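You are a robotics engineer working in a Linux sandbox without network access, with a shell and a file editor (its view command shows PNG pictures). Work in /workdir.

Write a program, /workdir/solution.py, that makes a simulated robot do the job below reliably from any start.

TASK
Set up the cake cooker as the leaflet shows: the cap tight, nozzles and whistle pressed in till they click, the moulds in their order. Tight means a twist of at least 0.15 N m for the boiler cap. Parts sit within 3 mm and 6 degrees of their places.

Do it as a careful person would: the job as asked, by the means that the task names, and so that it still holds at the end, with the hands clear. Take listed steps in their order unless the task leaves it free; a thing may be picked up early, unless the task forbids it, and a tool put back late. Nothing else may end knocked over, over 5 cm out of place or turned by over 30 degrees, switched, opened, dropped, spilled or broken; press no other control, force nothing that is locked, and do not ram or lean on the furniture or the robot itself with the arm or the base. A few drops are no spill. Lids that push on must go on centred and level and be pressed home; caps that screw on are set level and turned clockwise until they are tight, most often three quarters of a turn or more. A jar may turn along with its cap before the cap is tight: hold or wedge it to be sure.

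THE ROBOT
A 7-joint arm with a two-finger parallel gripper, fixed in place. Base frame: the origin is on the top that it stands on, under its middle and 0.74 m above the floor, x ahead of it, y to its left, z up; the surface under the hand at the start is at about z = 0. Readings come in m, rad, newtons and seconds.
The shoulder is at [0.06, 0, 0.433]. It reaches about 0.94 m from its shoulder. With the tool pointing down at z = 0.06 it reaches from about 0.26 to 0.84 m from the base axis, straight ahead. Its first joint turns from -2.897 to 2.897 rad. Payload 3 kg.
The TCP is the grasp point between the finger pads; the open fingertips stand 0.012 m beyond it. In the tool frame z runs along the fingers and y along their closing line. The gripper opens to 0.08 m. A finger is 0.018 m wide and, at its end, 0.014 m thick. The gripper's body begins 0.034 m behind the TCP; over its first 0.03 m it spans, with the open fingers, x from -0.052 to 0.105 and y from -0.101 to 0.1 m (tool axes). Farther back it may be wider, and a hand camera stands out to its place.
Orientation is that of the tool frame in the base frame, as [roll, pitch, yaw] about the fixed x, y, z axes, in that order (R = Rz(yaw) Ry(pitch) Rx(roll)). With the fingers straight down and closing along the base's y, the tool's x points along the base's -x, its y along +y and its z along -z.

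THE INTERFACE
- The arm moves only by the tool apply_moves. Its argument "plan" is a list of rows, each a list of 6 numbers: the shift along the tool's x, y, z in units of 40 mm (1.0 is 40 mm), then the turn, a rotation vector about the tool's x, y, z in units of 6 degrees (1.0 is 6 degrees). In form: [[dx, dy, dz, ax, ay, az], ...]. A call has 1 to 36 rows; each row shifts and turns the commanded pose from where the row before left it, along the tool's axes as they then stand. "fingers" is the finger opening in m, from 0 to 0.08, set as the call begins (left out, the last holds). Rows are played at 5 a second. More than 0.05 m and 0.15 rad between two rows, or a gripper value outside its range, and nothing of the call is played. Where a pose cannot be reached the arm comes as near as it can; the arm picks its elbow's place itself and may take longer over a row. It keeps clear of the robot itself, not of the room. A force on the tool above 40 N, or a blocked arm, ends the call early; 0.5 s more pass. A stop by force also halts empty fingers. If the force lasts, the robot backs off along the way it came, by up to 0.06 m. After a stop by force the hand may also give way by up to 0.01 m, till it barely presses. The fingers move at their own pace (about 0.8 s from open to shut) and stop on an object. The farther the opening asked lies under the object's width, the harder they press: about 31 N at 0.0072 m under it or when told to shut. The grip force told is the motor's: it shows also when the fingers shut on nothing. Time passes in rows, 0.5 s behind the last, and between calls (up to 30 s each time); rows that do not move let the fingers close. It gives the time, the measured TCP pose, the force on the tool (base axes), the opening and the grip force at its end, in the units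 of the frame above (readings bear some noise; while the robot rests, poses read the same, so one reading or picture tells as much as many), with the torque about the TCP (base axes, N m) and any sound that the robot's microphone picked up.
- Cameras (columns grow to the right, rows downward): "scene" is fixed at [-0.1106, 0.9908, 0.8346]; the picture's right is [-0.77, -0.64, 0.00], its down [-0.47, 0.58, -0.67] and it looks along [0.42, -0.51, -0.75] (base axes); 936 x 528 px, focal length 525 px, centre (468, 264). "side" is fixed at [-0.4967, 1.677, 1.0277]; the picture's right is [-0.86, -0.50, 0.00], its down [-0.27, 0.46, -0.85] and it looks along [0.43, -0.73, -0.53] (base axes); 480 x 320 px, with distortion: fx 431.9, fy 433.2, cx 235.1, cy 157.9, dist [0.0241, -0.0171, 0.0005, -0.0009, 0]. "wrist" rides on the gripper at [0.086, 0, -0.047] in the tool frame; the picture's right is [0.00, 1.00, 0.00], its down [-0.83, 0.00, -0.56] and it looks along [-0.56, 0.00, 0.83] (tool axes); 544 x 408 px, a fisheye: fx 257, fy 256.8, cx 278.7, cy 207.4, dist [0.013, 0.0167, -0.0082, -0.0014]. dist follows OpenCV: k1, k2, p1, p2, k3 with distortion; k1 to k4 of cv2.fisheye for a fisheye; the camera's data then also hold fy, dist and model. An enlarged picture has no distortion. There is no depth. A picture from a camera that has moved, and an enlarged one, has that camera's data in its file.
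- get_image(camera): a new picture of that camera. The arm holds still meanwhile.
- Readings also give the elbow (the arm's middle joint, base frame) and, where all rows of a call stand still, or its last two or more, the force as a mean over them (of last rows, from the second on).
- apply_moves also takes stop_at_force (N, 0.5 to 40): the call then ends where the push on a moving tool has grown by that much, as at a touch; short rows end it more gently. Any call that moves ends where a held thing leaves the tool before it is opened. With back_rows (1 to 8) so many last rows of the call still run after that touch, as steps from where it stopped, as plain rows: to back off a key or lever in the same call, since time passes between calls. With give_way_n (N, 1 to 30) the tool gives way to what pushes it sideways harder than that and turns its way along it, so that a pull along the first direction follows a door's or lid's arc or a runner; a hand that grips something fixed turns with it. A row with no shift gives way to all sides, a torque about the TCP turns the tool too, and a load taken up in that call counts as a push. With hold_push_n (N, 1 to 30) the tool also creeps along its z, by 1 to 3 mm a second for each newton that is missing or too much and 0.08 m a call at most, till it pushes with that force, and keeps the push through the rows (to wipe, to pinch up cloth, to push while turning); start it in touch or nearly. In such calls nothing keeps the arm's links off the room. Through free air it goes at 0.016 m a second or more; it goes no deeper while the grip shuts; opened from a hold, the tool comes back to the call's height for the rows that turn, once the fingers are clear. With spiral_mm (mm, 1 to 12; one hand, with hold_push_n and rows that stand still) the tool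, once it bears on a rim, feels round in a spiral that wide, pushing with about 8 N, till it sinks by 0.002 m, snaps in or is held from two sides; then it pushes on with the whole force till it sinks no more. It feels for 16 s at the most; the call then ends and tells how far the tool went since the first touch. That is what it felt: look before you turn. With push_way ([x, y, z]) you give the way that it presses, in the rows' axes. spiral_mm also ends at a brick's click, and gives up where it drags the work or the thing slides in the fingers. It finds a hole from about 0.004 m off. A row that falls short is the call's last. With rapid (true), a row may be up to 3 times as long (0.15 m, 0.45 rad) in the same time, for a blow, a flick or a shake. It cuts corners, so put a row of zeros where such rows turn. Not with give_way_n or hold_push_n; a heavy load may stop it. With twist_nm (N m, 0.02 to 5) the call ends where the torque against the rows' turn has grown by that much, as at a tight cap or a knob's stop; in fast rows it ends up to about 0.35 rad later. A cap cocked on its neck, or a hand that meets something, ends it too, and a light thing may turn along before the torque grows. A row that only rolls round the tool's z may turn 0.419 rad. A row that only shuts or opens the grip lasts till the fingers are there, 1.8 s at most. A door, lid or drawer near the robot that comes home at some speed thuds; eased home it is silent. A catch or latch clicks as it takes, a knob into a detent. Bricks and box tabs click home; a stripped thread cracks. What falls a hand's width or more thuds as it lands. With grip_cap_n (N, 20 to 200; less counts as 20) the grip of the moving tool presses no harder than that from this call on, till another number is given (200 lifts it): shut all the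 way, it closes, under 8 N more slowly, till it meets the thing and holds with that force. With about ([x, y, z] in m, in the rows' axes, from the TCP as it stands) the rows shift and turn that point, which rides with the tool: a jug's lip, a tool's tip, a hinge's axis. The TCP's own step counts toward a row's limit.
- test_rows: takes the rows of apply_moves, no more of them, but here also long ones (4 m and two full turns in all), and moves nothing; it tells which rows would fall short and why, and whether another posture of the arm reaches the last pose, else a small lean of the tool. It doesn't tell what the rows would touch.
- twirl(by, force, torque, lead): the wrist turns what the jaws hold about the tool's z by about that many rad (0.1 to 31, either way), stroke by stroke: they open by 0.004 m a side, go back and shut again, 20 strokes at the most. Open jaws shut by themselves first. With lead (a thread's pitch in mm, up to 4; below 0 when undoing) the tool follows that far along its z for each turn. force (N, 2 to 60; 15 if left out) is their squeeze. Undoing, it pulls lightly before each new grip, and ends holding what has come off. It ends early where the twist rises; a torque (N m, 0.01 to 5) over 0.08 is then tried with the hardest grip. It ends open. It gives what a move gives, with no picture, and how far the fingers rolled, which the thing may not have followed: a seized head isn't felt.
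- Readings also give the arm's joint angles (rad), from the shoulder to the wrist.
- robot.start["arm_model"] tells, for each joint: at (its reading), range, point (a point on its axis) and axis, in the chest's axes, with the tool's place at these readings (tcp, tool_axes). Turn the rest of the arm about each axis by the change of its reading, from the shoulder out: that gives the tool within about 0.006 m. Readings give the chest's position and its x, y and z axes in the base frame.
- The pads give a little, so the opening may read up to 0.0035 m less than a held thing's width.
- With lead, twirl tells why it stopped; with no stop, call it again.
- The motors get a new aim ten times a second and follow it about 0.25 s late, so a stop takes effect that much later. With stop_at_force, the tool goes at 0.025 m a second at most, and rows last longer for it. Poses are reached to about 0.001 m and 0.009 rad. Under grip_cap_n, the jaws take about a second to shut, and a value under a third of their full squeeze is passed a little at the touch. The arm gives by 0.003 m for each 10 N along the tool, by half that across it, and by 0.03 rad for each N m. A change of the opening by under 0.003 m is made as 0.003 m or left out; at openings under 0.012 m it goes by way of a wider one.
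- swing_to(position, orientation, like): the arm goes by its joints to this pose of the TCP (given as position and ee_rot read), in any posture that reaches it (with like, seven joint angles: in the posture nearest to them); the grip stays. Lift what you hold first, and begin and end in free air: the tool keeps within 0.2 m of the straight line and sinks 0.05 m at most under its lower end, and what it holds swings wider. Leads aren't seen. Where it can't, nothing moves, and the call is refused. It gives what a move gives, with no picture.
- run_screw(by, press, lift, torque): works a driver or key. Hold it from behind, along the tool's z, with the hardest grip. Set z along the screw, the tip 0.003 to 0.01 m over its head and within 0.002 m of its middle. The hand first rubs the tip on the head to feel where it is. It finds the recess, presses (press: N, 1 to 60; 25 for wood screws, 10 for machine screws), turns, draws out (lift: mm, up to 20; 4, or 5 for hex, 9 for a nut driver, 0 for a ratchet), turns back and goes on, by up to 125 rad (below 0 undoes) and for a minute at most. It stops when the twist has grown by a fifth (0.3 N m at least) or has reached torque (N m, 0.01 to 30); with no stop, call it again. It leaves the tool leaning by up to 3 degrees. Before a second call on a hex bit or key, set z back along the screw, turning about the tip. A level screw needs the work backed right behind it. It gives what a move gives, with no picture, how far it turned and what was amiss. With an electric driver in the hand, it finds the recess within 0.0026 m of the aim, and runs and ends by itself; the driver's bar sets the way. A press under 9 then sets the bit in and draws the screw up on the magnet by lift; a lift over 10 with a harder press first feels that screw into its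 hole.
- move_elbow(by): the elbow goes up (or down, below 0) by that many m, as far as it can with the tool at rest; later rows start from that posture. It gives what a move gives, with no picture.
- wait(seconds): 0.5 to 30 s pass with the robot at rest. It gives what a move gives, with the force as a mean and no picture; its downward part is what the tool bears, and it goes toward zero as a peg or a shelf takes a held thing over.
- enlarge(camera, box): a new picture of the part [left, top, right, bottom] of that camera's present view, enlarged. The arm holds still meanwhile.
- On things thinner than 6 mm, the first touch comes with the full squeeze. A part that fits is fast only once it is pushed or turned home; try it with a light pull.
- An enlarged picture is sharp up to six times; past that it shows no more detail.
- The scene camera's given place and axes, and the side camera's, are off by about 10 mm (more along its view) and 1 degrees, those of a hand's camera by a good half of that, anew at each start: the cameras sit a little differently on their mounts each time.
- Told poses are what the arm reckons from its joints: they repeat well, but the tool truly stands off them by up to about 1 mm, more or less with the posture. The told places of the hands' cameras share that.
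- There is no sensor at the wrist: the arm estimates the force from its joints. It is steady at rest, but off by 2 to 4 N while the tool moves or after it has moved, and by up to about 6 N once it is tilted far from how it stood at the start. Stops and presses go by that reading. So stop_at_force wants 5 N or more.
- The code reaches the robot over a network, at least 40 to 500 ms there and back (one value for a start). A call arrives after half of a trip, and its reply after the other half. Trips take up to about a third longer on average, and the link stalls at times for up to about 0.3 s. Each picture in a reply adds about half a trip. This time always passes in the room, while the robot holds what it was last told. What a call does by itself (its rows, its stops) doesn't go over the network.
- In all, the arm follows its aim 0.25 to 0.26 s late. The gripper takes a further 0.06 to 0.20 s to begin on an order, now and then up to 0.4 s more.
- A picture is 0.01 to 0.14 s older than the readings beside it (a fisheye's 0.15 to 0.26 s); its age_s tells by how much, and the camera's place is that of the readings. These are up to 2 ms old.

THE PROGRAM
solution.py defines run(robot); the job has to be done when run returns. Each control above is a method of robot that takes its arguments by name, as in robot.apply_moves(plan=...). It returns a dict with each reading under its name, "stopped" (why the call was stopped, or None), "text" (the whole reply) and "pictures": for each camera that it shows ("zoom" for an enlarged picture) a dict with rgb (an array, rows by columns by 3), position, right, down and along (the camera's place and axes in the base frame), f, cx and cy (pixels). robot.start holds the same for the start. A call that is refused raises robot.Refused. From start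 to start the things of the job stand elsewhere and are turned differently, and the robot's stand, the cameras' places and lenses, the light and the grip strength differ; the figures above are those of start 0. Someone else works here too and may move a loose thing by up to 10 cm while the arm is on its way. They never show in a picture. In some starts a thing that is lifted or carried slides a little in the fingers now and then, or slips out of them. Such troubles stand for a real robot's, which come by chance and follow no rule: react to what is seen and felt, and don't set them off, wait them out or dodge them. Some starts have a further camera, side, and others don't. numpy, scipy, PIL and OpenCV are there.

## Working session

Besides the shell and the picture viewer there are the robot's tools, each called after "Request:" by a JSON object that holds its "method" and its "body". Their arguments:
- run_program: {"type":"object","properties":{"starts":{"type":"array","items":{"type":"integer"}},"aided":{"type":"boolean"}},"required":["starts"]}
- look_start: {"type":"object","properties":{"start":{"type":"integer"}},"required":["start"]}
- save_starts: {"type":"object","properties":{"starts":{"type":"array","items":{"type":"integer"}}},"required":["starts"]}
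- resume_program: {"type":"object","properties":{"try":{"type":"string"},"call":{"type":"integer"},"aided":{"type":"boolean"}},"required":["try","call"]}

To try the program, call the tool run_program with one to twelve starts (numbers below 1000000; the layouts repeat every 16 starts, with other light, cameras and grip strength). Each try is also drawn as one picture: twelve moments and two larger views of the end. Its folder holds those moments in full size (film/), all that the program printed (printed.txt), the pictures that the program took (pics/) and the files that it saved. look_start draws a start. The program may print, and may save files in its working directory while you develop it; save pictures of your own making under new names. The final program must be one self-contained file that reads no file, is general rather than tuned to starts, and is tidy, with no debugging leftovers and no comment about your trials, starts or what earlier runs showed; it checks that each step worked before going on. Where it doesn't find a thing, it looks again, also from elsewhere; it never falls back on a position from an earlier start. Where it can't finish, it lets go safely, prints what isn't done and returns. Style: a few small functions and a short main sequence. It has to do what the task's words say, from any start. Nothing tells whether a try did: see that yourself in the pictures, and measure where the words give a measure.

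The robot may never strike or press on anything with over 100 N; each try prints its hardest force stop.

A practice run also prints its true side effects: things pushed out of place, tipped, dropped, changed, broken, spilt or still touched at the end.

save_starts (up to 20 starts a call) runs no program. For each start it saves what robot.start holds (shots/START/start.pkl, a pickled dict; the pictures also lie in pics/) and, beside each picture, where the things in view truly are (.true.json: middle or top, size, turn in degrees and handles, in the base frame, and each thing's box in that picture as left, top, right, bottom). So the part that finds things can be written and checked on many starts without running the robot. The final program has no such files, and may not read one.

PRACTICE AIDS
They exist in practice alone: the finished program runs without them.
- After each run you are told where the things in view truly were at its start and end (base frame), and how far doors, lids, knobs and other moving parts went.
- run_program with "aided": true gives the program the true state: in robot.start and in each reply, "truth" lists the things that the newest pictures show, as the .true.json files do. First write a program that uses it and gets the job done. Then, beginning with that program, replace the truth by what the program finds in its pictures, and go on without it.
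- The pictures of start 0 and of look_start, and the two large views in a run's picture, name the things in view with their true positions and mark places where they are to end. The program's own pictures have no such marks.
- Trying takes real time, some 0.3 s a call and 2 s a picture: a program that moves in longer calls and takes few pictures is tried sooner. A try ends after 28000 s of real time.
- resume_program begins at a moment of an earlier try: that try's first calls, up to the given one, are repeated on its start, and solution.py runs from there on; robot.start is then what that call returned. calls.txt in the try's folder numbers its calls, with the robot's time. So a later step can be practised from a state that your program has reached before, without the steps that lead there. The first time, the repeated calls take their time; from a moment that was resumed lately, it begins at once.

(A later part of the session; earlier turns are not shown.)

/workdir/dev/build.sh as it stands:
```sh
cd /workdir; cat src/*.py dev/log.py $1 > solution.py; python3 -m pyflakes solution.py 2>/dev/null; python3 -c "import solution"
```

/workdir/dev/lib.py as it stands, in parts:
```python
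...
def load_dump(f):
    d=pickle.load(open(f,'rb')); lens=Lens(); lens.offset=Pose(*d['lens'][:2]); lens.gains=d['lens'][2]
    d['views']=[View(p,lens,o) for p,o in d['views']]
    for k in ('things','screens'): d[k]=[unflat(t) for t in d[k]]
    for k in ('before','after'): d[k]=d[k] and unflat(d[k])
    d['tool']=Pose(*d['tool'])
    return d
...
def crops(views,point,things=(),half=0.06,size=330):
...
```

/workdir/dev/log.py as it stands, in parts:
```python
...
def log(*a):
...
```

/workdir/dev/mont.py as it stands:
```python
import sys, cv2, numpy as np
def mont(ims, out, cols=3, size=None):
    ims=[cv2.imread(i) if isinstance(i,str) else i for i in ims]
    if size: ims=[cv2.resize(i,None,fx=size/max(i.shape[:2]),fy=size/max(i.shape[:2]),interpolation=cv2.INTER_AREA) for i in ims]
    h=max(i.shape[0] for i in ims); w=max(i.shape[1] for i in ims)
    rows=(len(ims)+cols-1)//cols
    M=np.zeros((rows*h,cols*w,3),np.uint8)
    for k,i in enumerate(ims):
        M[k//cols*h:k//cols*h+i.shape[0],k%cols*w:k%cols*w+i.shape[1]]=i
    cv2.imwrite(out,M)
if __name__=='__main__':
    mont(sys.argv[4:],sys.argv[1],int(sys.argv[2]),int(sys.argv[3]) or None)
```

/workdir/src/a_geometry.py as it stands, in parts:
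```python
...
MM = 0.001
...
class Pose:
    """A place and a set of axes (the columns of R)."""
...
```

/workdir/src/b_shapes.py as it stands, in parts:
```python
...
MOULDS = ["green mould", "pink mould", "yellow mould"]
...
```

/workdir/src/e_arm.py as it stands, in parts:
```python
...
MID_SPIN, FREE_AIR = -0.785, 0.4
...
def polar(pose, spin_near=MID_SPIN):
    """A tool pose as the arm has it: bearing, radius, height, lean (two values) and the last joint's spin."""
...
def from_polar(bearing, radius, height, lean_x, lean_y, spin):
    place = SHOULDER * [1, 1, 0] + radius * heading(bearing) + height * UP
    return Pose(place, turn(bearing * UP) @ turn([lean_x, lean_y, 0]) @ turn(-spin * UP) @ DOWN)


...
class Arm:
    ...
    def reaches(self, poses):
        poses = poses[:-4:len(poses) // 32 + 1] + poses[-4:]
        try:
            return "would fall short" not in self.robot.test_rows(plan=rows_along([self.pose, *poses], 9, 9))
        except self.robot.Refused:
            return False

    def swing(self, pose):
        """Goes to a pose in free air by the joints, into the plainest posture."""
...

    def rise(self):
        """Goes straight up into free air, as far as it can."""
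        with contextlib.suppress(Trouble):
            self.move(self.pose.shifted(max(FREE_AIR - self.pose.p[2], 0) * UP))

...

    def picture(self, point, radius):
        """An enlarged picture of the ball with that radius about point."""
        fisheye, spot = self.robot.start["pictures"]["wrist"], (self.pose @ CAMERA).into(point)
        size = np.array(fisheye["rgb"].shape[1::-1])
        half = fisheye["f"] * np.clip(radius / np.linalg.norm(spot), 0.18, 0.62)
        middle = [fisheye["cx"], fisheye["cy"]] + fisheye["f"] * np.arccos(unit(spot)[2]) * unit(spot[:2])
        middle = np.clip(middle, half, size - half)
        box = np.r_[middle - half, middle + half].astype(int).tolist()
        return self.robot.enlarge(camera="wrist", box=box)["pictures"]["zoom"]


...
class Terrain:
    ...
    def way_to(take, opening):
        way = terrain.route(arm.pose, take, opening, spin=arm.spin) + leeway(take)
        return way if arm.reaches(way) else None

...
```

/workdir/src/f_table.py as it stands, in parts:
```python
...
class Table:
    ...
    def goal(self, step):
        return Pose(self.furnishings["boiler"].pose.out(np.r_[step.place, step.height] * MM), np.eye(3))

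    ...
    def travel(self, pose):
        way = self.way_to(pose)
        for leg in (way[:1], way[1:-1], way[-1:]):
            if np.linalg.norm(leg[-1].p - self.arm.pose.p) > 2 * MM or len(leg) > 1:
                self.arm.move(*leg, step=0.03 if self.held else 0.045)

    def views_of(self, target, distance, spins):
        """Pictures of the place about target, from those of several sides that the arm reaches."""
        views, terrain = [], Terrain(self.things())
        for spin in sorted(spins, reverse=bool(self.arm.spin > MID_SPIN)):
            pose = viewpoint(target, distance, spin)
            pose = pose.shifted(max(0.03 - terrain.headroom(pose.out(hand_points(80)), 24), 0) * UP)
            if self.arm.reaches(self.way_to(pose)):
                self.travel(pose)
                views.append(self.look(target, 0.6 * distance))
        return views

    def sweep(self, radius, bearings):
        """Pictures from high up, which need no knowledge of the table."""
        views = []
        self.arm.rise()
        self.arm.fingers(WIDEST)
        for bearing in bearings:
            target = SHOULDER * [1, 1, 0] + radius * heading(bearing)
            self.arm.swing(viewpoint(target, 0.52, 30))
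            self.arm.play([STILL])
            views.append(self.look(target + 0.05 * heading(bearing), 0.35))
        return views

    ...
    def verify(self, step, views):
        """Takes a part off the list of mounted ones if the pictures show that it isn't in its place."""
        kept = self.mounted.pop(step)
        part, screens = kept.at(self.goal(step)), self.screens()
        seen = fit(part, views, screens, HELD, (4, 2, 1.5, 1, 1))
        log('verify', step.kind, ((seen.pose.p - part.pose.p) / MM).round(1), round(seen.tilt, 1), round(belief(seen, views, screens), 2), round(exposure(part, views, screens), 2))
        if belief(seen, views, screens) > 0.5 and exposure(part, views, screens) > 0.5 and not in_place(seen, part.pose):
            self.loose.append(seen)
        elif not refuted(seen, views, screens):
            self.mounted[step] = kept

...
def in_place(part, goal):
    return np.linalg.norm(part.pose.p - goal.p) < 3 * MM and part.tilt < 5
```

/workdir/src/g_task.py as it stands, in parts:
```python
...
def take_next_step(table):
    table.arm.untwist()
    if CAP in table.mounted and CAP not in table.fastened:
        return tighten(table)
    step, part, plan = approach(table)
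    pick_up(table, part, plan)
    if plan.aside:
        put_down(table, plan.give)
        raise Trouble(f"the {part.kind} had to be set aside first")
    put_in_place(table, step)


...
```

```bash
cd /workdir && awk '/STEP yellow/{n=1} /STEP lid/{n=0} n' runs/022_start145/log.txt | cut -c1-190; grep -n "dump.*stock" runs/022_start145/log.txt; cat dev/v12.py; cat dev/data.py
```

```text
   STEP yellow mould t 513.5 cpu 35
   plan yellow mould False 0.4 [0.41 0.31 0.06 0.21 0.28 0.66] [0.92 0.31 0.16 0.35 0.01 1.56] 0.05
      . t=515.6 n=3 {'fingers': 0.05} p=[0.2476, 0.3229, 0.2205] F=[-0.1, -3.3, 0.3] T=[0.38, 0.2, 0.03] w=0.0497 q=[2.4, 0.2, -1.3, 2.6, 0.2, 0.9, -0.4] 
      . t=519.5 n=16  p=[0.3481, 0.1248, 0.1392] F=[-0.1, -1.0, -0.9] T=[0.23, 0.14, 0.18] w=0.0497 q=[1.6, 0.5, -1.0, 2.7, 1.0, 0.8, -0.2] 
      . t=520.5 n=2  p=[0.3474, 0.1244, 0.1278] F=[1.0, -1.8, -1.9] T=[0.44, 0.27, 0.16] w=0.0497 q=[1.5, 0.5, -1.0, 2.7, 1.1, 0.8, -0.2] 
   dump 50 examine
   examine yellow mould [-0.6  -0.3  -0.15] tilt 0.0 0.0 belief 0.9
      . t=521.7 n=2  p=[0.3473, 0.1245, 0.0885] F=[-0.1, -1.7, 0.6] T=[0.36, 0.18, -0.07] w=0.0497 q=[1.4, 0.6, -0.8, 2.6, 1.2, 0.8, -0.3] 
      . t=522.9 n=3  p=[0.3476, 0.1245, 0.0883] F=[0.2, -2.8, 0.0] T=[0.39, 0.24, -0.1] w=0.0497 q=[1.4, 0.6, -0.8, 2.6, 1.2, 0.8, -0.3] 
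      . t=524.0 n=3  p=[0.347, 0.1237, 0.0874] F=[0.0, -2.7, 0.2] T=[0.35, 0.17, 0.07] w=0.0497 q=[1.4, 0.6, -0.8, 2.6, 1.2, 0.8, -0.3] 
      . t=525.2 n=3  p=[0.3461, 0.1245, 0.0883] F=[0.3, -3.3, -1.7] T=[0.56, 0.41, 0.04] w=0.0497 q=[1.4, 0.6, -0.8, 2.6, 1.2, 0.8, -0.3] 
      . t=527.0 n=6 {'stop_at_force': 8} p=[0.3476, 0.124, 0.0622] F=[0.4, -2.3, 0.2] T=[0.46, 0.17, 0.13] w=0.0497 q=[1.3, 0.7, -0.7, 2.6, 1.3, 0.8, -0.4] 
      . t=528.1 n=3  p=[0.3471, 0.1247, 0.0634] F=[-0.2, -1.8, -0.9] T=[0.24, 0.18, 0.12] w=0.0497 q=[1.3, 0.7, -0.7, 2.6, 1.3, 0.8, -0.4] 
      . t=529.3 n=3  p=[0.3471, 0.1246, 0.0633] F=[0.3, -1.5, -1.8] T=[0.34, 0.17, 0.07] w=0.0497 q=[1.3, 0.7, -0.7, 2.6, 1.3, 0.8, -0.4] 
      . t=530.8 n=3 {'fingers': 0.0} p=[0.3471, 0.1246, 0.0633] F=[0.3, -1.6, -1.5] T=[0.34, 0.19, 0.07] w=0.0396 q=[1.3, 0.7, -0.7, 2.6, 1.3, 0.8, -0.4] 
      . t=532.0 n=3  p=[0.3469, 0.1241, 0.0929] F=[0.5, -3.0, -2.2] T=[0.47, 0.39, -0.02] w=0.0396 q=[1.4, 0.6, -0.8, 2.6, 1.2, 0.8, -0.3] 
      . t=533.1 n=2  p=[0.3466, 0.1243, 0.1176] F=[1.0, -0.9, -1.8] T=[0.15, 0.36, 0.05] w=0.0396 q=[1.5, 0.5, -0.9, 2.7, 1.1, 0.8, -0.2] 
      . t=535.6 n=10  p=[0.2495, 0.2483, 0.217] F=[1.1, -2.8, -3.7] T=[0.44, 0.4, 0.02] w=0.0396 q=[2.8, 0.5, -1.8, 2.9, 1.2, 0.9, 0.5] 
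   dump 51 examine
   examine yellow mould [ 0.32 -0.23 -0.42] tilt 0.1 0.4 belief 0.9
   dump 52 boiler
   boiler [-0.02 -0.13  0.  ] 0.51
      . t=537.3 n=2  p=[0.2487, 0.2463, 0.1912] F=[1.5, -2.3, 0.9] T=[0.4, 0.33, 0.01] w=0.0396 q=[2.6, 0.5, -1.6, 2.8, 1.3, 0.9, 0.4] 
   dump 53 examine
   examine yellow mould [-0.12 -0.17 -0.04] tilt 0.2 0.2 belief 0.9
   dump 54 boiler
   boiler [0.06 0.19 0.  ] 0.5
      . t=539.2 n=3  p=[0.2486, 0.2472, 0.18] F=[0.4, -1.8, 1.0] T=[0.28, 0.18, 0.15] w=0.0396 q=[2.5, 0.4, -1.5, 2.8, 1.3, 0.8, 0.4] 
      . t=540.3 n=3  p=[0.2494, 0.2481, 0.1798] F=[0.7, -3.0, 2.0] T=[0.39, 0.18, 0.03] w=0.0396 q=[2.5, 0.4, -1.5, 2.8, 1.3, 0.8, 0.4] 
      . t=541.5 n=3  p=[0.2501, 0.2474, 0.1798] F=[0.7, -2.6, 0.5] T=[0.46, 0.19, 0.11] w=0.0396 q=[2.5, 0.4, -1.5, 2.8, 1.3, 0.8, 0.4] 
      . t=544.4 n=13 {'stop_at_force': 7} p=[0.2492, 0.2475, 0.1613] F=[-1.3, -2.6, 0.1] T=[0.43, 0.05, 0.01] w=0.0396 q=[2.3, 0.5, -1.3, 2.8, 1.4, 0.8, 0.3] {'stopped': 'stopped in row 12: 
   lowered True [0.1 0.1 0.5]
      . t=545.7 n=3 {'fingers': 0.049600000000000005} p=[0.2492, 0.2475, 0.1612] F=[-1.2, -2.7, 0.4] T=[0.43, 0.05, 0.01] w=0.0494 q=[2.3, 0.5, -1.3, 2.8, 1.4, 0.8, 0.3] 
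      . t=546.9 n=3  p=[0.2486, 0.2476, 0.2215] F=[1.0, -3.4, -2.1] T=[0.5, 0.32, -0.07] w=0.0494 q=[2.8, 0.5, -1.8, 2.9, 1.2, 0.9, 0.5] 
   dump 55 examine
   examine yellow mould [-0.14  0.12  0.86] tilt 0.0 0.1 belief 0.89
23:   dump 1 stock
641:   dump 87 stock
757:   dump 107 stock
858:   dump 124 stock
exec(open('/workdir/dev/data.py').read())
ims=[]
for name,pl in (('020_start115/d003_stock',(0.4357,0.2586,0.011)),('020_start115/d004_examine',(0.4357,0.2586,0.011)),('020_start115/d005_examine',None),('020_start124/d003_stock',(0.4755,0.0227,0.014)),('020_start124/d070_stock',(0.154,-0.119,0.02)),('020_start124/d066_stock',(0.154,-0.119,0.02))):
    d=load_dump('/workdir/runs/'+name+'.pkl'); place=np.array(pl) if pl else d['after'].middle
    ims+=crops(d['views'],place,[],0.05,300)[:3]
mont(ims,'/workdir/dev/m.png',4)
exec(open('/workdir/dev/lib.py').read())
def layout_truth(s):
    return true_things([json.load(open(g))['things'] for g in glob.glob(f'/workdir/shots/{s%16}/pics/*.true.json')])
def pics_views(folder,lens):
    out=[]
    for g in sorted(glob.glob(folder+'/pics/*_zoom.json')):
        j=json.load(open(g)); j={k:np.array(v) if isinstance(v,list) else v for k,v in j.items()}
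        j['rgb']=cv2.imread(g[:-5]+'.png')[:,:,::-1].copy(); out.append(View(j,lens,0.08))
    return out
FOLDERS=sorted(glob.glob('/workdir/runs/014_*')+glob.glob('/workdir/runs/015_*'))
def start_of(f): return int(f.split('start')[1].split('/')[0])
```

```bash
cd /workdir && cat dev/lib.py; cat > dev/v13.py <<'EOF'
exec(open('/workdir/dev/data.py').read())
ims=[]
for name in ('d055_examine','d056_examine','d058_boiler','d070_boiler','d072_boiler','d087_stock'):
    import glob
    g=glob.glob('/workdir/runs/022_start145/'+name[:4]+'*')[0]
    d=load_dump(g); print(g,[ (t['name'],t['middle']) for t in (d['views'][0].picture.get('truth') or []) if 'yellow' in t['name']])
    ims+=crops(d['views'],np.array([0.249,0.247,0.14]),[],0.07,400)[:3]
mont(ims,'/workdir/dev/m.png',4)
EOF
OMP_NUM_THREADS=1 python3 dev/v13.py
```

```text
import glob, pickle, json, sys, time, os
sys.path.insert(0,'/workdir/dev')
exec(''.join(open(f).read() for f in sorted(glob.glob('/workdir/src/*.py'))))
from mont import mont
NAMES={'boiler cap':'cap','cake pusher':'pusher','bamboo whistle':'whistle','steam nozzle':'nozzle','mould lid':'lid','green bamboo mould':'green mould','pink bamboo mould':'pink mould','yellow bamboo mould':'yellow mould'}
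RIGS={'cake boiler':('boiler',BOILER),'nozzle board':('board',BOARD),'mould tray':('tray',TRAY),'cake cooker leaflet':('leaflet',LEAFLET)}
def true_things(lists):
    seen={}
    for l in lists:
        for t in l or []: seen[(t['name'],tuple(np.round(t['centre'],2)))]=t
    out=[]
    for t in seen.values():
        c=np.array(t['centre']); Rz=turn(UP*np.radians(t['yaw']))
        if t['name'] in RIGS:
            k,sh=RIGS[t['name']]; p=c*[1,1,0]
            if k=='leaflet': p=p-Rz[:,1]*0.0965
            th=Thing(k,sh,Pose(p,Rz))
        elif t['name'] in NAMES:
            k=NAMES[t['name']]; th=Thing(k,SHAPES[k],Pose(c-SHAPES[k].middle,np.eye(3)))
        else: continue
        th.true_tilt=t['tilt']; out.append(th)
    return out
def draw(view,things,scale=1.0,others=True,col=(255,0,0)):
    im=cv2.resize(view.picture['rgb'][:,:,::-1],None,fx=scale,fy=scale,interpolation=cv2.INTER_CUBIC)
    for t in things:
        p,_=t.outline(view.eye); p=p[view.shows(p,[o for o in things if o is not t] if others else ())]
        for u in (view.project(p)+0.5)*scale-0.5: cv2.circle(im,(int(u[0]*16),int(u[1]*16)),12,col,-1,cv2.LINE_AA,4)
    return im
def load_survey(f):
    D=pickle.load(open(f,'rb')); lens=Lens(); views=[View(v['zoom'],lens,0.08) for v in D['views']]; lens.balance(views)
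    s=int(f.split('start')[1].split('/')[0])%16
    tr=[D['start'].get('truth')]+[v['truth'] for v in D['views']]+[json.load(open(g))['things'] for g in glob.glob(f'/workdir/shots/{s}/pics/*.true.json')]
    return D,views,true_things(tr)
def load_cal(f):
    D,views,T=load_survey(f); p,R,fs=pickle.load(open('/workdir/dev/cal.pkl','rb'))[f]; views[0].lens.offset=Pose(p,R)
    return D,views,T,[Thing(k,FURNISHINGS[k],Pose(p,R)) for k,p,R in fs]
def unflat(f):
    k,p,R,extra=f
    sh=Group(BOILER.members+[Thing(a,SHAPES[a],Pose(b,c)) for a,b,c in extra],BOILER.paint) if k=='boiler' else FURNISHINGS.get(k) or SHAPES[k]
    return Thing(k,sh,Pose(p,R))
def load_dump(f):
    d=pickle.load(open(f,'rb')); lens=Lens(); lens.offset=Pose(*d['lens'][:2]); lens.gains=d['lens'][2]
    d['views']=[View(p,lens,o) for p,o in d['views']]
    for k in ('things','screens'): d[k]=[unflat(t) for t in d[k]]
    for k in ('before','after'): d[k]=d[k] and unflat(d[k])
    d['tool']=Pose(*d['tool'])
    return d
def log(*a): pass
def save(*a): pass
def crops(views,point,things=(),half=0.06,size=330):
    out=[]
    for v in views:
        if not v.inside(v.project(point)) or v.pose.into(point)[2]<0.03: continue
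        r=half/MM*v.pixels_per_mm(point); k=size/2/r
        im=draw(v,things,k); c=(v.project(point)*k).astype(int); P=size
        out.append(np.pad(im,((P,P),(P,P),(0,0)))[c[1]+P-size//2:c[1]+P+size//2,c[0]+P-size//2:c[0]+P+size//2])
    return outTraceback (most recent call last):
  File "/workdir/dev/v13.py", line 6, in <module>
    d=load_dump(g); print(g,[ (t['name'],t['middle']) for t in (d['views'][0].picture.get('truth') or []) if 'yellow' in t['name']])
                                         ~^^^^^^^^^^
KeyError: 'middle'
```

```bash
cd /workdir && sed -i "s/(t\['name'\],t\['middle'\])/(t['centre'],t['tilt'])/" dev/v13.py && OMP_NUM_THREADS=1 python3 dev/v13.py
```

```text
/workdir/runs/022_start145/d055_examine.pkl [([0.249, 0.247, 0.136], 0)]
/workdir/runs/022_start145/d056_examine.pkl [([0.25, 0.249, 0.136], 2)]
/workdir/runs/022_start145/d058_boiler.pkl [([0.25, 0.249, 0.136], 2)]
/workdir/runs/022_start145/d070_boiler.pkl [([0.25, 0.249, 0.136], 2)]
/workdir/runs/022_start145/d072_boiler.pkl [([0.25, 0.249, 0.136], 2)]
/workdir/runs/022_start145/d087_stock.pkl [([0.25, 0.25, 0.137], 3)]
```

View /workdir/dev/m.png

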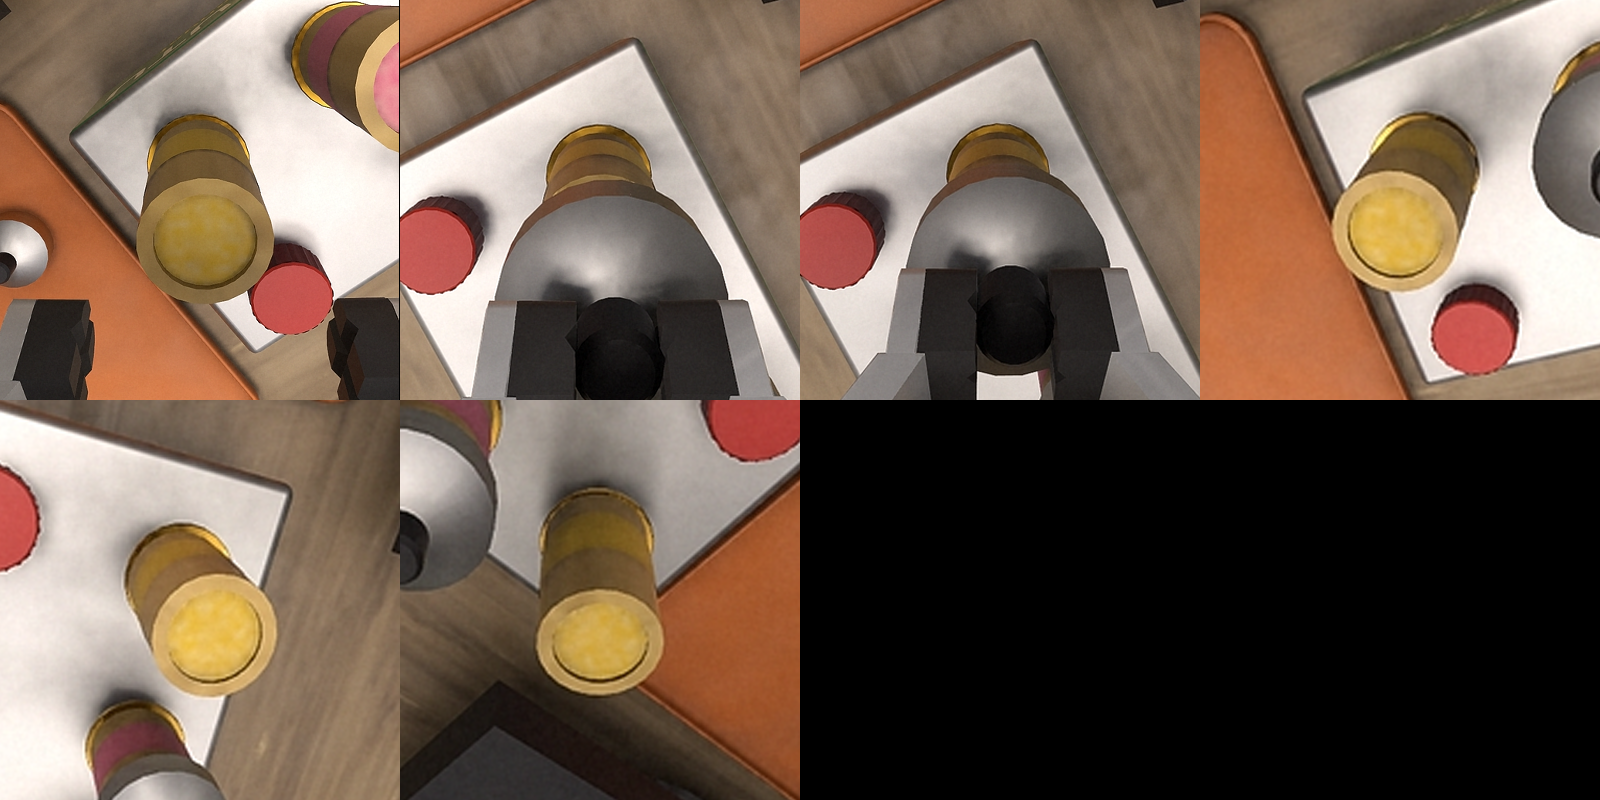

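```bash
cd /workdir && awk '/dump 55 /{n=1} /dump 57 /{n=0} n' runs/022_start145/log.txt | cut -c1-220; cat > dev/tilts.py <<'EOF'
# true tilt of mounted parts along a run
import glob,pickle,sys
for d in sorted(glob.glob('/workdir/runs/%s*'%sys.argv[1])):
    last={}
    for g in sorted(glob.glob(d+'/d*.pkl')):
        D=pickle.load(open(g,'rb'))
        for v,_ in D['views']:
            for t in v.get('truth') or []:
                if t['centre'][2]>0.09 and 'mould' in t['name'] and 'lid' not in t['name'] and abs(t['centre'][2]-0.136)<0.003:
                    k=t['name']
                    if last.get(k,0)!=t['tilt']: print(d[-12:],g.split('/')[-1],k,t['centre'],t['tilt'])
                    last[k]=t['tilt']
EOF
python3 dev/tilts.py 022
```

```text
   dump 55 examine
   examine yellow mould [-0.14  0.12  0.86] tilt 0.0 0.1 belief 0.89
   STEP lid t 546.9 cpu 38
   untwist [ 2.8  0.5 -1.8  2.9  1.2  0.9  0.5]
      . t=548.0 n=5  p=[0.2488, 0.2477, 0.2224] F=[1.9, -2.7, -1.5] T=[0.46, 0.29, -0.03] w=0.0494 q=[2.8, 0.5, -1.8, 2.9, 1.2, 0.9, 0.5] {'out of reach, approached as far as the arm can': "row 1 (row 1: the arm would me
   plan lid False 1.99 [0.48 0.21 0.04 0.43 0.31 0.95] [1.13 0.44 0.2  0.01 0.52 0.02] 0.025
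      . t=553.8 n=3 {'fingers': 0.025} p=[0.3631, 0.3976, 0.4] F=[-2.0, -1.0, -1.2] T=[0.2, 0.03, -0.09] w=0.0245 q=[0.9, -0.1, -0.0, 2.3, -0.0, 1.0, -0.8] 
      . t=558.7 n=21  p=[0.2492, 0.1004, 0.1395] F=[0.4, -1.7, -0.3] T=[0.52, 0.29, 0.13] w=0.0245 q=[0.6, 0.1, -0.2, 3.0, 0.8, 0.6, 0.1] 
      . t=559.7 n=2  p=[0.2496, 0.0996, 0.1093] F=[0.5, -3.8, 1.5] T=[0.51, 0.24, 0.05] w=0.0245 q=[0.6, 0.3, -0.2, 2.9, 0.9, 0.6, -0.1] 
   dump 56 examine
   examine lid [ 1.21 -0.41 -0.09] tilt 0.0 0.0 belief 0.87
      . t=560.9 n=2  p=[0.2499, 0.0985, 0.0697] F=[0.2, -2.5, -0.2] T=[0.32, 0.26, 0.02] w=0.0245 q=[0.6, 0.4, -0.1, 2.8, 1.1, 0.5, -0.3] 
      . t=562.1 n=3  p=[0.2511, 0.0995, 0.0692] F=[0.1, -3.5, -0.6] T=[0.48, 0.26, -0.02] w=0.0245 q=[0.6, 0.5, -0.1, 2.8, 1.1, 0.5, -0.2] 
      . t=563.2 n=3  p=[0.2504, 0.0989, 0.0691] F=[0.6, -3.2, -0.1] T=[0.5, 0.27, 0.06] w=0.0245 q=[0.6, 0.5, -0.1, 2.8, 1.1, 0.5, -0.3] 
      . t=564.8 n=5 {'stop_at_force': 8} p=[0.2508, 0.0998, 0.0443] F=[0.2, -3.3, 1.0] T=[0.41, 0.12, 0.09] w=0.0245 q=[0.5, 0.6, -0.1, 2.7, 1.2, 0.5, -0.3] 
      . t=566.0 n=3  p=[0.2502, 0.0989, 0.044] F=[1.7, -3.8, -0.3] T=[0.66, 0.36, 0.11] w=0.0245 q=[0.5, 0.6, -0.1, 2.7, 1.2, 0.5, -0.3] 
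      . t=567.1 n=3  p=[0.2508, 0.0995, 0.044] F=[1.3, -3.9, 0.3] T=[0.55, 0.41, 0.02] w=0.0245 q=[0.5, 0.6, -0.1, 2.7, 1.2, 0.5, -0.3] 
      . t=568.7 n=3 {'fingers': 0.0} p=[0.2508, 0.0997, 0.0452] F=[0.5, -2.1, 2.8] T=[0.36, 0.29, 0.06] w=0.0139 q=[0.5, 0.6, -0.1, 2.7, 1.2, 0.5, -0.3] 
      . t=570.0 n=4  p=[0.2507, 0.0991, 0.0745] F=[1.5, -3.4, 0.4] T=[0.39, 0.21, 0.03] w=0.0139 q=[0.6, 0.4, -0.1, 2.8, 1.1, 0.5, -0.2] 
      . t=571.5 n=4  p=[0.25, 0.0992, 0.1527] F=[-0.8, -2.3, -1.2] T=[0.44, 0.07, -0.08] w=0.0139 q=[0.6, 0.0, -0.3, 3.0, 0.7, 0.6, 0.1] 
      . t=575.5 n=17  p=[0.2481, 0.3974, 0.2519] F=[2.7, -3.3, 0.2] T=[0.61, 0.38, -0.14] w=0.0139 q=[1.0, 0.3, 0.2, 2.2, -0.0, 1.2, 0.1] 
022_start145 d056_examine.pkl yellow bamboo mould [0.25, 0.249, 0.136] 2
022_start145 d077_examine.pkl yellow bamboo mould [0.25, 0.25, 0.137] 3
022_start145 d095_examine.pkl yellow bamboo mould [0.249, 0.251, 0.137] 4
022_start145 d097_examine.pkl yellow bamboo mould [0.249, 0.251, 0.137] 3
022_start145 d123_examine.pkl yellow bamboo mould [0.25, 0.248, 0.136] 1
```

```bash
cd /workdir && python3 - <<'EOF'
p='src/e_arm.py'; s=open(p).read()
a=s.index('    def rise(self):'); b=s.index('    def picture(self')
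s=s[:a]+s[b:]
open(p,'w').write(s)
p='src/f_table.py'; s=open(p).read()
s=s.replace('''    def views_of(self, target''','''    def go_aloft(self):
        """Goes up into free air, straight or else outward as well; tells whether the arm had a way there."""
        bearing, *_, spin = polar(self.arm.pose, self.arm.spin)
        poses = [Pose(np.r_[self.arm.pose.p[:2], FREE_AIR], self.arm.pose.R)]
        poses += [from_polar(bearing + aside, 0.5, FREE_AIR, 0, 0, hand_spin)
                  for hand_spin in (spin, MID_SPIN) for aside in (0, -0.4, 0.4)]
        for pose in poses:
            if self.arm.reaches(self.way_to(pose)):
                self.travel(pose)
                return True
        return False

    def untwist(self):
        """If the upper arm or the forearm has rolled far round, swings back into the plainest posture."""
        if (abs(self.arm.joints[2]) > 1.4 or abs(self.arm.joints[4]) > 1.7) and self.go_aloft():
            log('untwist', np.round(self.arm.joints, 1), self.arm.pose.p.round(3))
            self.arm.swing(from_polar(polar(self.arm.pose)[0], 0.5, FREE_AIR, 0, 0, MID_SPIN))

    def views_of(self, target''')
s=s.replace('''        self.arm.rise()
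''','''        self.go_aloft()
''')
s=s.replace('''    return np.linalg.norm(part.pose.p - goal.p) < 3 * MM and part.tilt < 5
''','''    """Whether part sits well; a mould has to stand straight enough to take its lid."""
    return np.linalg.norm(part.pose.p - goal.p) < 3 * MM and part.tilt < (2 if part.kind in MOULDS else 5)
''')
open(p,'w').write(s)
p='src/g_task.py'; s=open(p).read()
s=s.replace('table.arm.untwist()','table.untwist()').replace('arm.untwist()','table.untwist()')
open(p,'w').write(s)
EOF
grep -n "untwist\|go_aloft" src/*.py; grep -h "examine [a-z]* mould" runs/02[012]_*/log.txt runs/019*/log.txt | awk '{for(i=1;i<=NF;i++) if($i=="tilt"){ if ($(i+1)==0.0) print $(i+2)}}' | sort -n | tail -12 | tr '\n' ' '; grep -h "verify [a-z]* mould" runs/02[012]_*/log.txt runs/01[89]*/log.txt | awk '$NF>0.5 && $(NF-1)>0.5 {print $(NF-2)"/"$(NF-1)"/"$NF}' | sort -n | tail -20 | tr '\n' ' '
```

```text
src/f_table.py:57:    def go_aloft(self):
src/f_table.py:69:    def untwist(self):
src/f_table.py:71:        if (abs(self.arm.joints[2]) > 1.4 or abs(self.arm.joints[4]) > 1.7) and self.go_aloft():
src/f_table.py:72:            log('untwist', np.round(self.arm.joints, 1), self.arm.pose.p.round(3))
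src/f_table.py:89:        self.go_aloft()
src/g_task.py:226:    table.untwist()
src/g_task.py:242:        table.untwist()
src/g_task.py:248:    table.untwist()
0.2 0.3 0.3 0.3 0.3 0.3 0.3 0.3 0.3 0.3 0.3 0.3 0.8/0.83/0.6 0.8/0.84/0.6 0.9/0.81/0.6 0.9/0.82/0.6 0.9/0.83/0.6 1.0/0.79/0.61 1.0/0.8/0.6 1.0/0.81/0.6 1.0/0.81/0.61 1.0/0.81/0.61 1.0/0.81/0.61 1.0/0.82/0.6 1.0/0.82/0.6 1.0/0.82/0.6 1.0/0.82/0.61 1.1/0.81/0.62 1.4/0.83/0.61 1.6/0.65/0.52 2.9/0.87/3.0 2.9/0.88/3.0 
```

```bash
cd /workdir && sed -i 's/exposure(part, views, screens) > 0.5 and not in_place/exposure(part, views, screens) > 0.8 and not in_place/' src/f_table.py && sh dev/build.sh; for s in 110 115 128; do echo == $s; grep -n -E "TROUBLE|plan |examine|found|refuted" runs/021_start$s/log.txt | awk '/DROPPED/{n=1} n' | grep -v dump | cut -c1-150 | grep -B6 -m1 "no grip"; done
```

```text
== 110
582:   found yellow mould [0.362  0.0012 0.0383] 0 0.85 True
584:   plan yellow mould False 0.32 [0.   0.3  0.06 0.16 0.31 0.47] [0.47 0.28 0.16 0.24 0.25 0.76] 0.05
589:   examine yellow mould [-0.45 -0.29  0.28] tilt 0.0 0.0 belief 0.91
600:   examine yellow mould [-0.53 -0.21 -0.66] tilt 0.1 0.5 belief 0.9
605:   examine yellow mould [ 0.05  0.36 -0.03] tilt 0.1 0.0 belief 0.88
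614:   examine yellow mould [-0.68 -0.18  0.75] tilt 0.0 0.1 belief 0.89
616:   TROUBLE no grip on the green mould fits [0.311 0.128 0.222] t 826.0
== 115
56:   TROUBLE DROPPED cap [0.315 0.232 0.157] t 122.2
67:   found cap [0.427  0.2537 0.0085] 180 0.86 False
69:   TROUBLE no grip on the cap fits [0.328 0.241 0.322] t 145.6
== 128
229:   found whistle [0.3654 0.719  0.0177] 90 0.39 False
232:   plan pusher False 0.18 [ 1.28  0.76  0.09 -0.06 -0.16 -2.81] [ 1.02  0.49  0.16 -0.12  0.12 -0.79] 0.036
236:   examine pusher [ 2.16 -1.76  0.6 ] tilt 0.0 0.0 belief 0.66
248:   examine pusher [-1.4   0.1  -3.82] tilt 0.2 0.3 belief 0.74
253:   examine pusher [ 0.26 -0.03 -1.07] tilt 0.3 0.5 belief 0.77
264:   examine pusher [ 0.4   0.75 -0.21] tilt 0.0 0.3 belief 0.72
266:   TROUBLE no grip on the whistle fits [0.316 0.413 0.229] t 443.7
```

Request:
{"method": "run_program", "body": {"starts": [161,163,165,170,171,173], "aided": true}}

```text
start 161: the program ran to its end; ended at 744 s after 489 calls; force stops 0; side effects: none; picture: runs/023_start161/film.png
truly, at the start (base frame, m): cake boiler middle [0.279, 0.323, 0.05], turned -89.0 degrees; green bamboo mould middle [0.38, 0.02, 0.038], turned -90.0 degrees; mould lid middle [0.25, 0.1, 0.023], turned -90.0 degrees; pink bamboo mould middle [0.38, -0.06, 0.038], turned -90.0 degrees; mould lid middle [0.25, 0.02, 0.023], turned -90.0 degrees; yellow bamboo mould middle [0.347, 0.125, 0.038], turned 171.0 degrees; mould lid middle [0.25, -0.06, 0.023], turned -90.0 degrees; cake pusher middle [0.296, 0.671, 0.051], turned 124.0 degrees; steam nozzle middle [0.194, 0.62, 0.024], turned -167.0 degrees; steam nozzle middle [0.134, 0.711, 0.015], turned 85.0 degrees; steam nozzle middle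 [0.178, 0.517, 0.024], turned -158.0 degrees; boiler cap middle [0.317, 0.5, 0.018], turned 37.0 degrees; bamboo whistle middle [0.395, 0.68, 0.059], turned -90.0 degrees; cake cooker leaflet middle [0.581, 0.314, 0.133], turned -89.0 degrees; mould tray middle [0.31, 0.02, 0.007], turned -90.0 degrees
truly, at the end (base frame, m): cake boiler middle [0.28, 0.323, 0.05], turned -89.0 degrees; green bamboo mould middle [0.247, 0.397, 0.136], turned -10.0 degrees; mould lid middle [0.246, 0.398, 0.177], turned 0.0 degrees; pink bamboo mould middle [0.248, 0.323, 0.136], turned -28.0 degrees; mould lid middle [0.248, 0.323, 0.177], turned -40.0 degrees; yellow bamboo mould middle [0.249, 0.247, 0.136], turned 159.0 degrees; mould lid middle [0.249, 0.247, 0.177], turned -19.0 degrees; cake pusher middle [0.326, 0.329, 0.127], turned 105.0 degrees; steam nozzle middle [0.248, 0.322, 0.102], turned -11.0 degrees; steam nozzle middle [0.249, 0.247, 0.102], turned -26.0 degrees; steam nozzle middle [0.247, 0.397, 0.102], turned -168.0 degrees; boiler cap middle [0.325, 0.243, 0.096], turned 17.0 degrees; bamboo whistle middle [0.324, 0.408, 0.135], turned 171.0 degrees; cake cooker leaflet middle [0.581, 0.314, 0.133], turned -89.0 degrees; nozzle board middle [0.31, 0.6, 0.013], turned -90.0 degrees; mould tray middle [0.31, 0.02, 0.007], turned -90.0 degrees
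The cake cooker is set up.

start 163: the program ran to its end; ended at 1232 s after 682 calls; force stops 0; side effects: none; picture: runs/023_start163/film.png
truly, at the start (base frame, m): cake boiler middle [0.27, 0.31, 0.05], turned -90.0 degrees; green bamboo mould middle [0.38, 0.02, 0.038], turned -90.0 degrees; mould lid middle [0.25, 0.1, 0.023], turned -90.0 degrees; pink bamboo mould middle [0.38, -0.06, 0.038], turned -90.0 degrees; mould lid middle [0.25, 0.02, 0.023], turned -90.0 degrees; yellow bamboo mould middle [0.408, 0.31, 0.034], turned 114.0 degrees; mould lid middle [0.25, -0.06, 0.023], turned -90.0 degrees; cake pusher middle [0.392, 0.737, 0.051], turned 38.0 degrees; steam nozzle middle [0.21, 0.473, 0.024], turned -1.0 degrees; steam nozzle middle [0.127, 0.694, 0.015], turned 134.0 degrees; steam nozzle middle [0.192, 0.547, 0.024], turned 51.0 degrees; boiler cap middle [0.413, 0.389, 0.009], turned -58.0 degrees; bamboo whistle middle [0.395, 0.68, 0.059], turned -90.0 degrees; cake cooker leaflet middle [0.578, 0.336, 0.133], turned -91.0 degrees; mould tray middle [0.31, 0.02, 0.007], turned -90.0 degrees
truly, at the end (base frame, m): cake boiler middle [0.27, 0.308, 0.05], turned -91.0 degrees; green bamboo mould middle [0.239, 0.384, 0.136], turned -9.0 degrees; mould lid middle [0.198, 0.113, 0.023], turned -90.0 degrees; pink bamboo mould middle [0.238, 0.309, 0.136], turned -17.0 degrees; mould lid middle [0.239, 0.384, 0.177], turned -31.0 degrees; yellow bamboo mould middle [0.237, 0.234, 0.136], turned -173.0 degrees; mould lid middle [0.237, 0.308, 0.177], turned -10.0 degrees; cake pusher middle [0.316, 0.312, 0.127], turned -83.0 degrees; steam nozzle middle [0.239, 0.384, 0.102], turned 19.0 degrees; steam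 nozzle middle [0.237, 0.234, 0.102], turned 33.0 degrees; steam nozzle middle [0.238, 0.309, 0.102], turned -30.0 degrees; boiler cap middle [0.313, 0.228, 0.096], turned -28.0 degrees; bamboo whistle middle [0.317, 0.393, 0.135], turned 151.0 degrees; cake cooker leaflet middle [0.578, 0.336, 0.133], turned -91.0 degrees; mould tray middle [0.31, 0.02, 0.007], turned -90.0 degrees
TROUBLE the part isn't in the fingers as it should be [0.251 0.1   0.044] t 692.7
TROUBLE no grip on the lid fits [0.237 0.308 0.258] t 809.9
TROUBLE no grip on the lid fits [0.339 0.227 0.242] t 844.5
TROUBLE no grip on the lid fits [0.329 0.239 0.242] t 876.4
TROUBLE no grip on the lid fits [0.338 0.227 0.242] t 910.6
TROUBLE no grip on the lid fits [0.329 0.239 0.241] t 945.9
TROUBLE no grip on the lid fits [0.339 0.227 0.241] t 979.5
TROUBLE no grip on the lid fits [0.33  0.239 0.242] t 1012.4
TROUBLE no grip on the lid fits [0.339 0.227 0.242] t 1046.3
TROUBLE no grip on the lid fits [0.329 0.239 0.241] t 1079.1
TROUBLE no grip on the lid fits [0.34  0.227 0.242] t 1113.5
TROUBLE no grip on the lid fits [0.329 0.239 0.241] t 1146.3
TROUBLE no grip on the lid fits [0.339 0.227 0.242] t 1180.2
TROUBLE no grip on the lid fits [0.329 0.239 0.242] t 1212.7
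Gave up: no grip on the lid fits. Not done: lid

start 165: the program ran to its end; ended at 665 s after 510 calls; force stops 0; side effects: none; picture: runs/023_start165/film.png
truly, at the start (base frame, m): cake boiler middle [0.276, 0.307, 0.05], turned -85.0 degrees; green bamboo mould middle [0.38, 0.02, 0.038], turned -90.0 degrees; mould lid middle [0.25, 0.1, 0.023], turned -90.0 degrees; pink bamboo mould middle [0.38, -0.06, 0.038], turned -90.0 degrees; mould lid middle [0.25, 0.02, 0.023], turned -90.0 degrees; yellow bamboo mould middle [0.438, 0.318, 0.034], turned -110.0 degrees; mould lid middle [0.25, -0.06, 0.023], turned -90.0 degrees; cake pusher middle [0.311, 0.717, 0.051], turned 107.0 degrees; steam nozzle middle [0.213, 0.575, 0.024], turned -90.0 degrees; steam nozzle middle [0.196, 0.489, 0.024], turned 77.0 degrees; steam nozzle middle [0.126, 0.695, 0.015], turned 140.0 degrees; boiler cap middle [0.421, 0.41, 0.009], turned -20.0 degrees; bamboo whistle middle [0.375, 0.673, 0.059], turned -92.0 degrees; cake cooker leaflet middle [0.582, 0.352, 0.133], turned -88.0 degrees
truly, at the end (base frame, m): cake boiler middle [0.276, 0.307, 0.05], turned -85.0 degrees; green bamboo mould middle [0.237, 0.379, 0.136], turned -9.0 degrees; mould lid middle [0.238, 0.379, 0.177], turned 0.0 degrees; pink bamboo mould middle [0.244, 0.304, 0.136], turned -19.0 degrees; mould lid middle [0.243, 0.304, 0.177], turned -40.0 degrees; yellow bamboo mould middle [0.25, 0.229, 0.136], turned -119.0 degrees; mould lid middle [0.25, 0.229, 0.177], turned -19.0 degrees; cake pusher middle [0.321, 0.316, 0.127], turned -52.0 degrees; steam nozzle middle [0.244, 0.304, 0.102], turned -26.0 degrees; steam nozzle middle [0.237, 0.379, 0.102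], turned 106.0 degrees; steam nozzle middle [0.25, 0.229, 0.102], turned 39.0 degrees; boiler cap middle [0.326, 0.231, 0.096], turned 20.0 degrees; bamboo whistle middle [0.314, 0.395, 0.135], turned -103.0 degrees; cake cooker leaflet middle [0.582, 0.352, 0.133], turned -88.0 degrees; nozzle board middle [0.287, 0.597, 0.013], turned -92.0 degrees; mould tray middle [0.31, 0.02, 0.007], turned -90.0 degrees
The cake cooker is set up.

start 170: the program ran to its end; ended at 1072 s after 976 calls; force stops 0; side effects: none; picture: runs/023_start170/film.png
truly, at the start (base frame, m): cake boiler middle [0.317, 0.211, 0.05], turned -90.0 degrees; green bamboo mould middle [0.38, -0.08, 0.038], turned -90.0 degrees; mould lid middle [0.25, 0.0, 0.023], turned -90.0 degrees; pink bamboo mould middle [0.38, -0.16, 0.038], turned -90.0 degrees; mould lid middle [0.25, -0.08, 0.023], turned -90.0 degrees; yellow bamboo mould middle [0.353, 0.013, 0.038], turned 5.0 degrees; mould lid middle [0.25, -0.16, 0.023], turned -90.0 degrees; cake pusher middle [0.436, 0.565, 0.051], turned -68.0 degrees; steam nozzle middle [0.133, 0.54, 0.015], turned -60.0 degrees; steam nozzle middle [0.248, 0.384, 0.024], turned 177.0 degrees; steam nozzle middle [0.179, 0.383, 0.024], turned 64.0 degrees; boiler cap middle [0.411, 0.374, 0.018], turned 149.0 degrees; bamboo whistle middle [0.395, 0.58, 0.059], turned -90.0 degrees; mould tray middle [0.31, -0.08, 0.007], turned -90.0 degrees; cake cooker leaflet middle [0.584, 0.217, 0.133], turned -91.0 degrees
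truly, at the end (base frame, m): cake boiler middle [0.317, 0.211, 0.05], turned -90.0 degrees; green bamboo mould middle [0.285, 0.286, 0.136], turned 0.0 degrees; mould lid middle [0.286, 0.286, 0.177], turned 20.0 degrees; pink bamboo mould middle [0.286, 0.211, 0.136], turned -22.0 degrees; mould lid middle [0.286, 0.211, 0.177], turned -9.0 degrees; yellow bamboo mould middle [0.285, 0.136, 0.136], turned 84.0 degrees; mould lid middle [0.285, 0.137, 0.177], turned -10.0 degrees; cake pusher middle [0.363, 0.215, 0.127], turned -75.0 degrees; steam nozzle middle [0.284, 0.136, 0.102], turned -163.0 degrees; steam nozzle middle [0.285, 0.286, 0.102], turned 166.0 degrees; steam nozzle middle [0.285, 0.211, 0.102], turned 24.0 degrees; boiler cap middle [0.36, 0.13, 0.096], turned 114.0 degrees; bamboo whistle middle [0.363, 0.295, 0.135], turned -129.0 degrees; cake cooker leaflet middle [0.584, 0.217, 0.133], turned -91.0 degrees; nozzle board middle [0.31, 0.5, 0.013], turned -90.0 degrees; mould tray middle [0.31, -0.08, 0.007], turned -90.0 degrees
TROUBLE no grip on the green mould fits [0.284 0.136 0.174] t 522.2
The cake cooker is set up.

start 171: the program ran to its end; ended at 793 s after 506 calls; force stops 0; side effects: none; picture: runs/023_start171/film.png
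truly, at the start (base frame, m): cake boiler middle [0.27, 0.31, 0.05], turned -90.0 degrees; green bamboo mould middle [0.38, 0.02, 0.038], turned -90.0 degrees; mould lid middle [0.25, 0.1, 0.023], turned -90.0 degrees; pink bamboo mould middle [0.38, -0.06, 0.038], turned -90.0 degrees; mould lid middle [0.25, 0.02, 0.023], turned -90.0 degrees; yellow bamboo mould middle [0.394, 0.355, 0.034], turned -113.0 degrees; mould lid middle [0.25, -0.06, 0.023], turned -90.0 degrees; cake pusher middle [0.326, 0.545, 0.051], turned 162.0 degrees; steam nozzle middle [0.167, 0.733, 0.024], turned 107.0 degrees; steam nozzle middle [0.251, 0.686, 0.024], turned 8.0 degrees; steam nozzle middle [0.177, 0.489, 0.024], turned 90.0 degrees; boiler cap middle [0.428, 0.261, 0.009], turned -78.0 degrees; bamboo whistle middle [0.389, 0.675, 0.059], turned -91.0 degrees; cake cooker leaflet middle [0.575, 0.298, 0.133], turned -90.0 degrees; nozzle board middle [0.304, 0.596, 0.013], turned -91.0 degrees; mould tray middle [0.31, 0.02, 0.007], turned -90.0 degrees
truly, at the end (base frame, m): cake boiler middle [0.27, 0.309, 0.05], turned -90.0 degrees; green bamboo mould middle [0.238, 0.385, 0.136], turned -11.0 degrees; mould lid middle [0.239, 0.384, 0.177], turned 10.0 degrees; pink bamboo mould middle [0.238, 0.31, 0.136], turned -19.0 degrees; mould lid middle [0.238, 0.31, 0.177], turned -10.0 degrees; yellow bamboo mould middle [0.237, 0.234, 0.136], turned -81.0 degrees; mould lid middle [0.238, 0.234, 0.177], turned -17.0 degrees; cake pusher middle [0.315, 0.314, 0.127], turned 162.0 degrees; steam nozzle middle [0.238, 0.234, 0.102], turned -24.0 degrees; steam nozzle middle [0.238, 0.309, 0.102], turned -41.0 degrees; steam nozzle middle [0.238, 0.384, 0.102],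 turned 80.0 degrees; boiler cap middle [0.314, 0.229, 0.096], turned -67.0 degrees; bamboo whistle middle [0.316, 0.394, 0.135], turned 171.0 degrees; cake cooker leaflet middle [0.575, 0.298, 0.133], turned -90.0 degrees; nozzle board middle [0.304, 0.596, 0.013], turned -91.0 degrees; mould tray middle [0.31, 0.02, 0.007], turned -90.0 degrees
The cake cooker is set up.

start 173: the program ran to its end; ended at 843 s after 585 calls; force stops 0; side effects: none; picture: runs/023_start173/film.png
truly, at the start (base frame, m): cake boiler middle [0.27, 0.31, 0.05], turned -90.0 degrees; green bamboo mould middle [0.38, 0.02, 0.038], turned -90.0 degrees; mould lid middle [0.25, 0.1, 0.023], turned -90.0 degrees; pink bamboo mould middle [0.38, -0.06, 0.038], turned -90.0 degrees; mould lid middle [0.25, 0.02, 0.023], turned -90.0 degrees; yellow bamboo mould middle [0.373, 0.111, 0.038], turned -70.0 degrees; mould lid middle [0.25, -0.06, 0.023], turned -90.0 degrees; cake pusher middle [0.304, 0.674, 0.051], turned -36.0 degrees; steam nozzle middle [0.229, 0.716, 0.024], turned 19.0 degrees; steam nozzle middle [0.174, 0.626, 0.024], turned -109.0 degrees; steam nozzle middle [0.172, 0.517, 0.024], turned 27.0 degrees; boiler cap middle [0.392, 0.379, 0.009], turned -104.0 degrees; bamboo whistle middle [0.379, 0.672, 0.059], turned -95.0 degrees; nozzle board middle [0.287, 0.6, 0.013], turned -95.0 degrees
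truly, at the end (base frame, m): cake boiler middle [0.27, 0.31, 0.05], turned -90.0 degrees; green bamboo mould middle [0.238, 0.385, 0.136], turned -11.0 degrees; mould lid middle [0.238, 0.385, 0.177], turned -1.0 degrees; pink bamboo mould middle [0.238, 0.31, 0.136], turned -21.0 degrees; mould lid middle [0.237, 0.31, 0.177], turned -40.0 degrees; yellow bamboo mould middle [0.237, 0.235, 0.136], turned -11.0 degrees; mould lid middle [0.238, 0.234, 0.177], turned -19.0 degrees; cake pusher middle [0.316, 0.315, 0.127], turned -68.0 degrees; steam nozzle middle [0.237, 0.235, 0.102], turned 172.0 degrees; steam nozzle middle [0.238, 0.31, 0.102], turned 180.0 degrees; steam nozzle middle [0.238, 0.385, 0.102], turned 92.0 degrees; boiler cap middle [0.313, 0.23, 0.096], turned -43.0 degrees; bamboo whistle middle [0.316, 0.395, 0.135], turned -105.0 degrees; cake cooker leaflet middle [0.573, 0.39, 0.133], turned -88.0 degrees; nozzle board middle [0.287, 0.6, 0.013], turned -95.0 degrees; mould tray middle [0.31, 0.02, 0.007], turned -90.0 degrees
TROUBLE the nozzle isn't where it was [0.228 0.716 0.104] t 404.6
TROUBLE the nozzle had to be set aside first [0.209 0.567 0.093] t 482.9
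TROUBLE the nozzle had to be set aside first [0.285 0.64  0.09 ] t 552.9
The cake cooker is set up.
```

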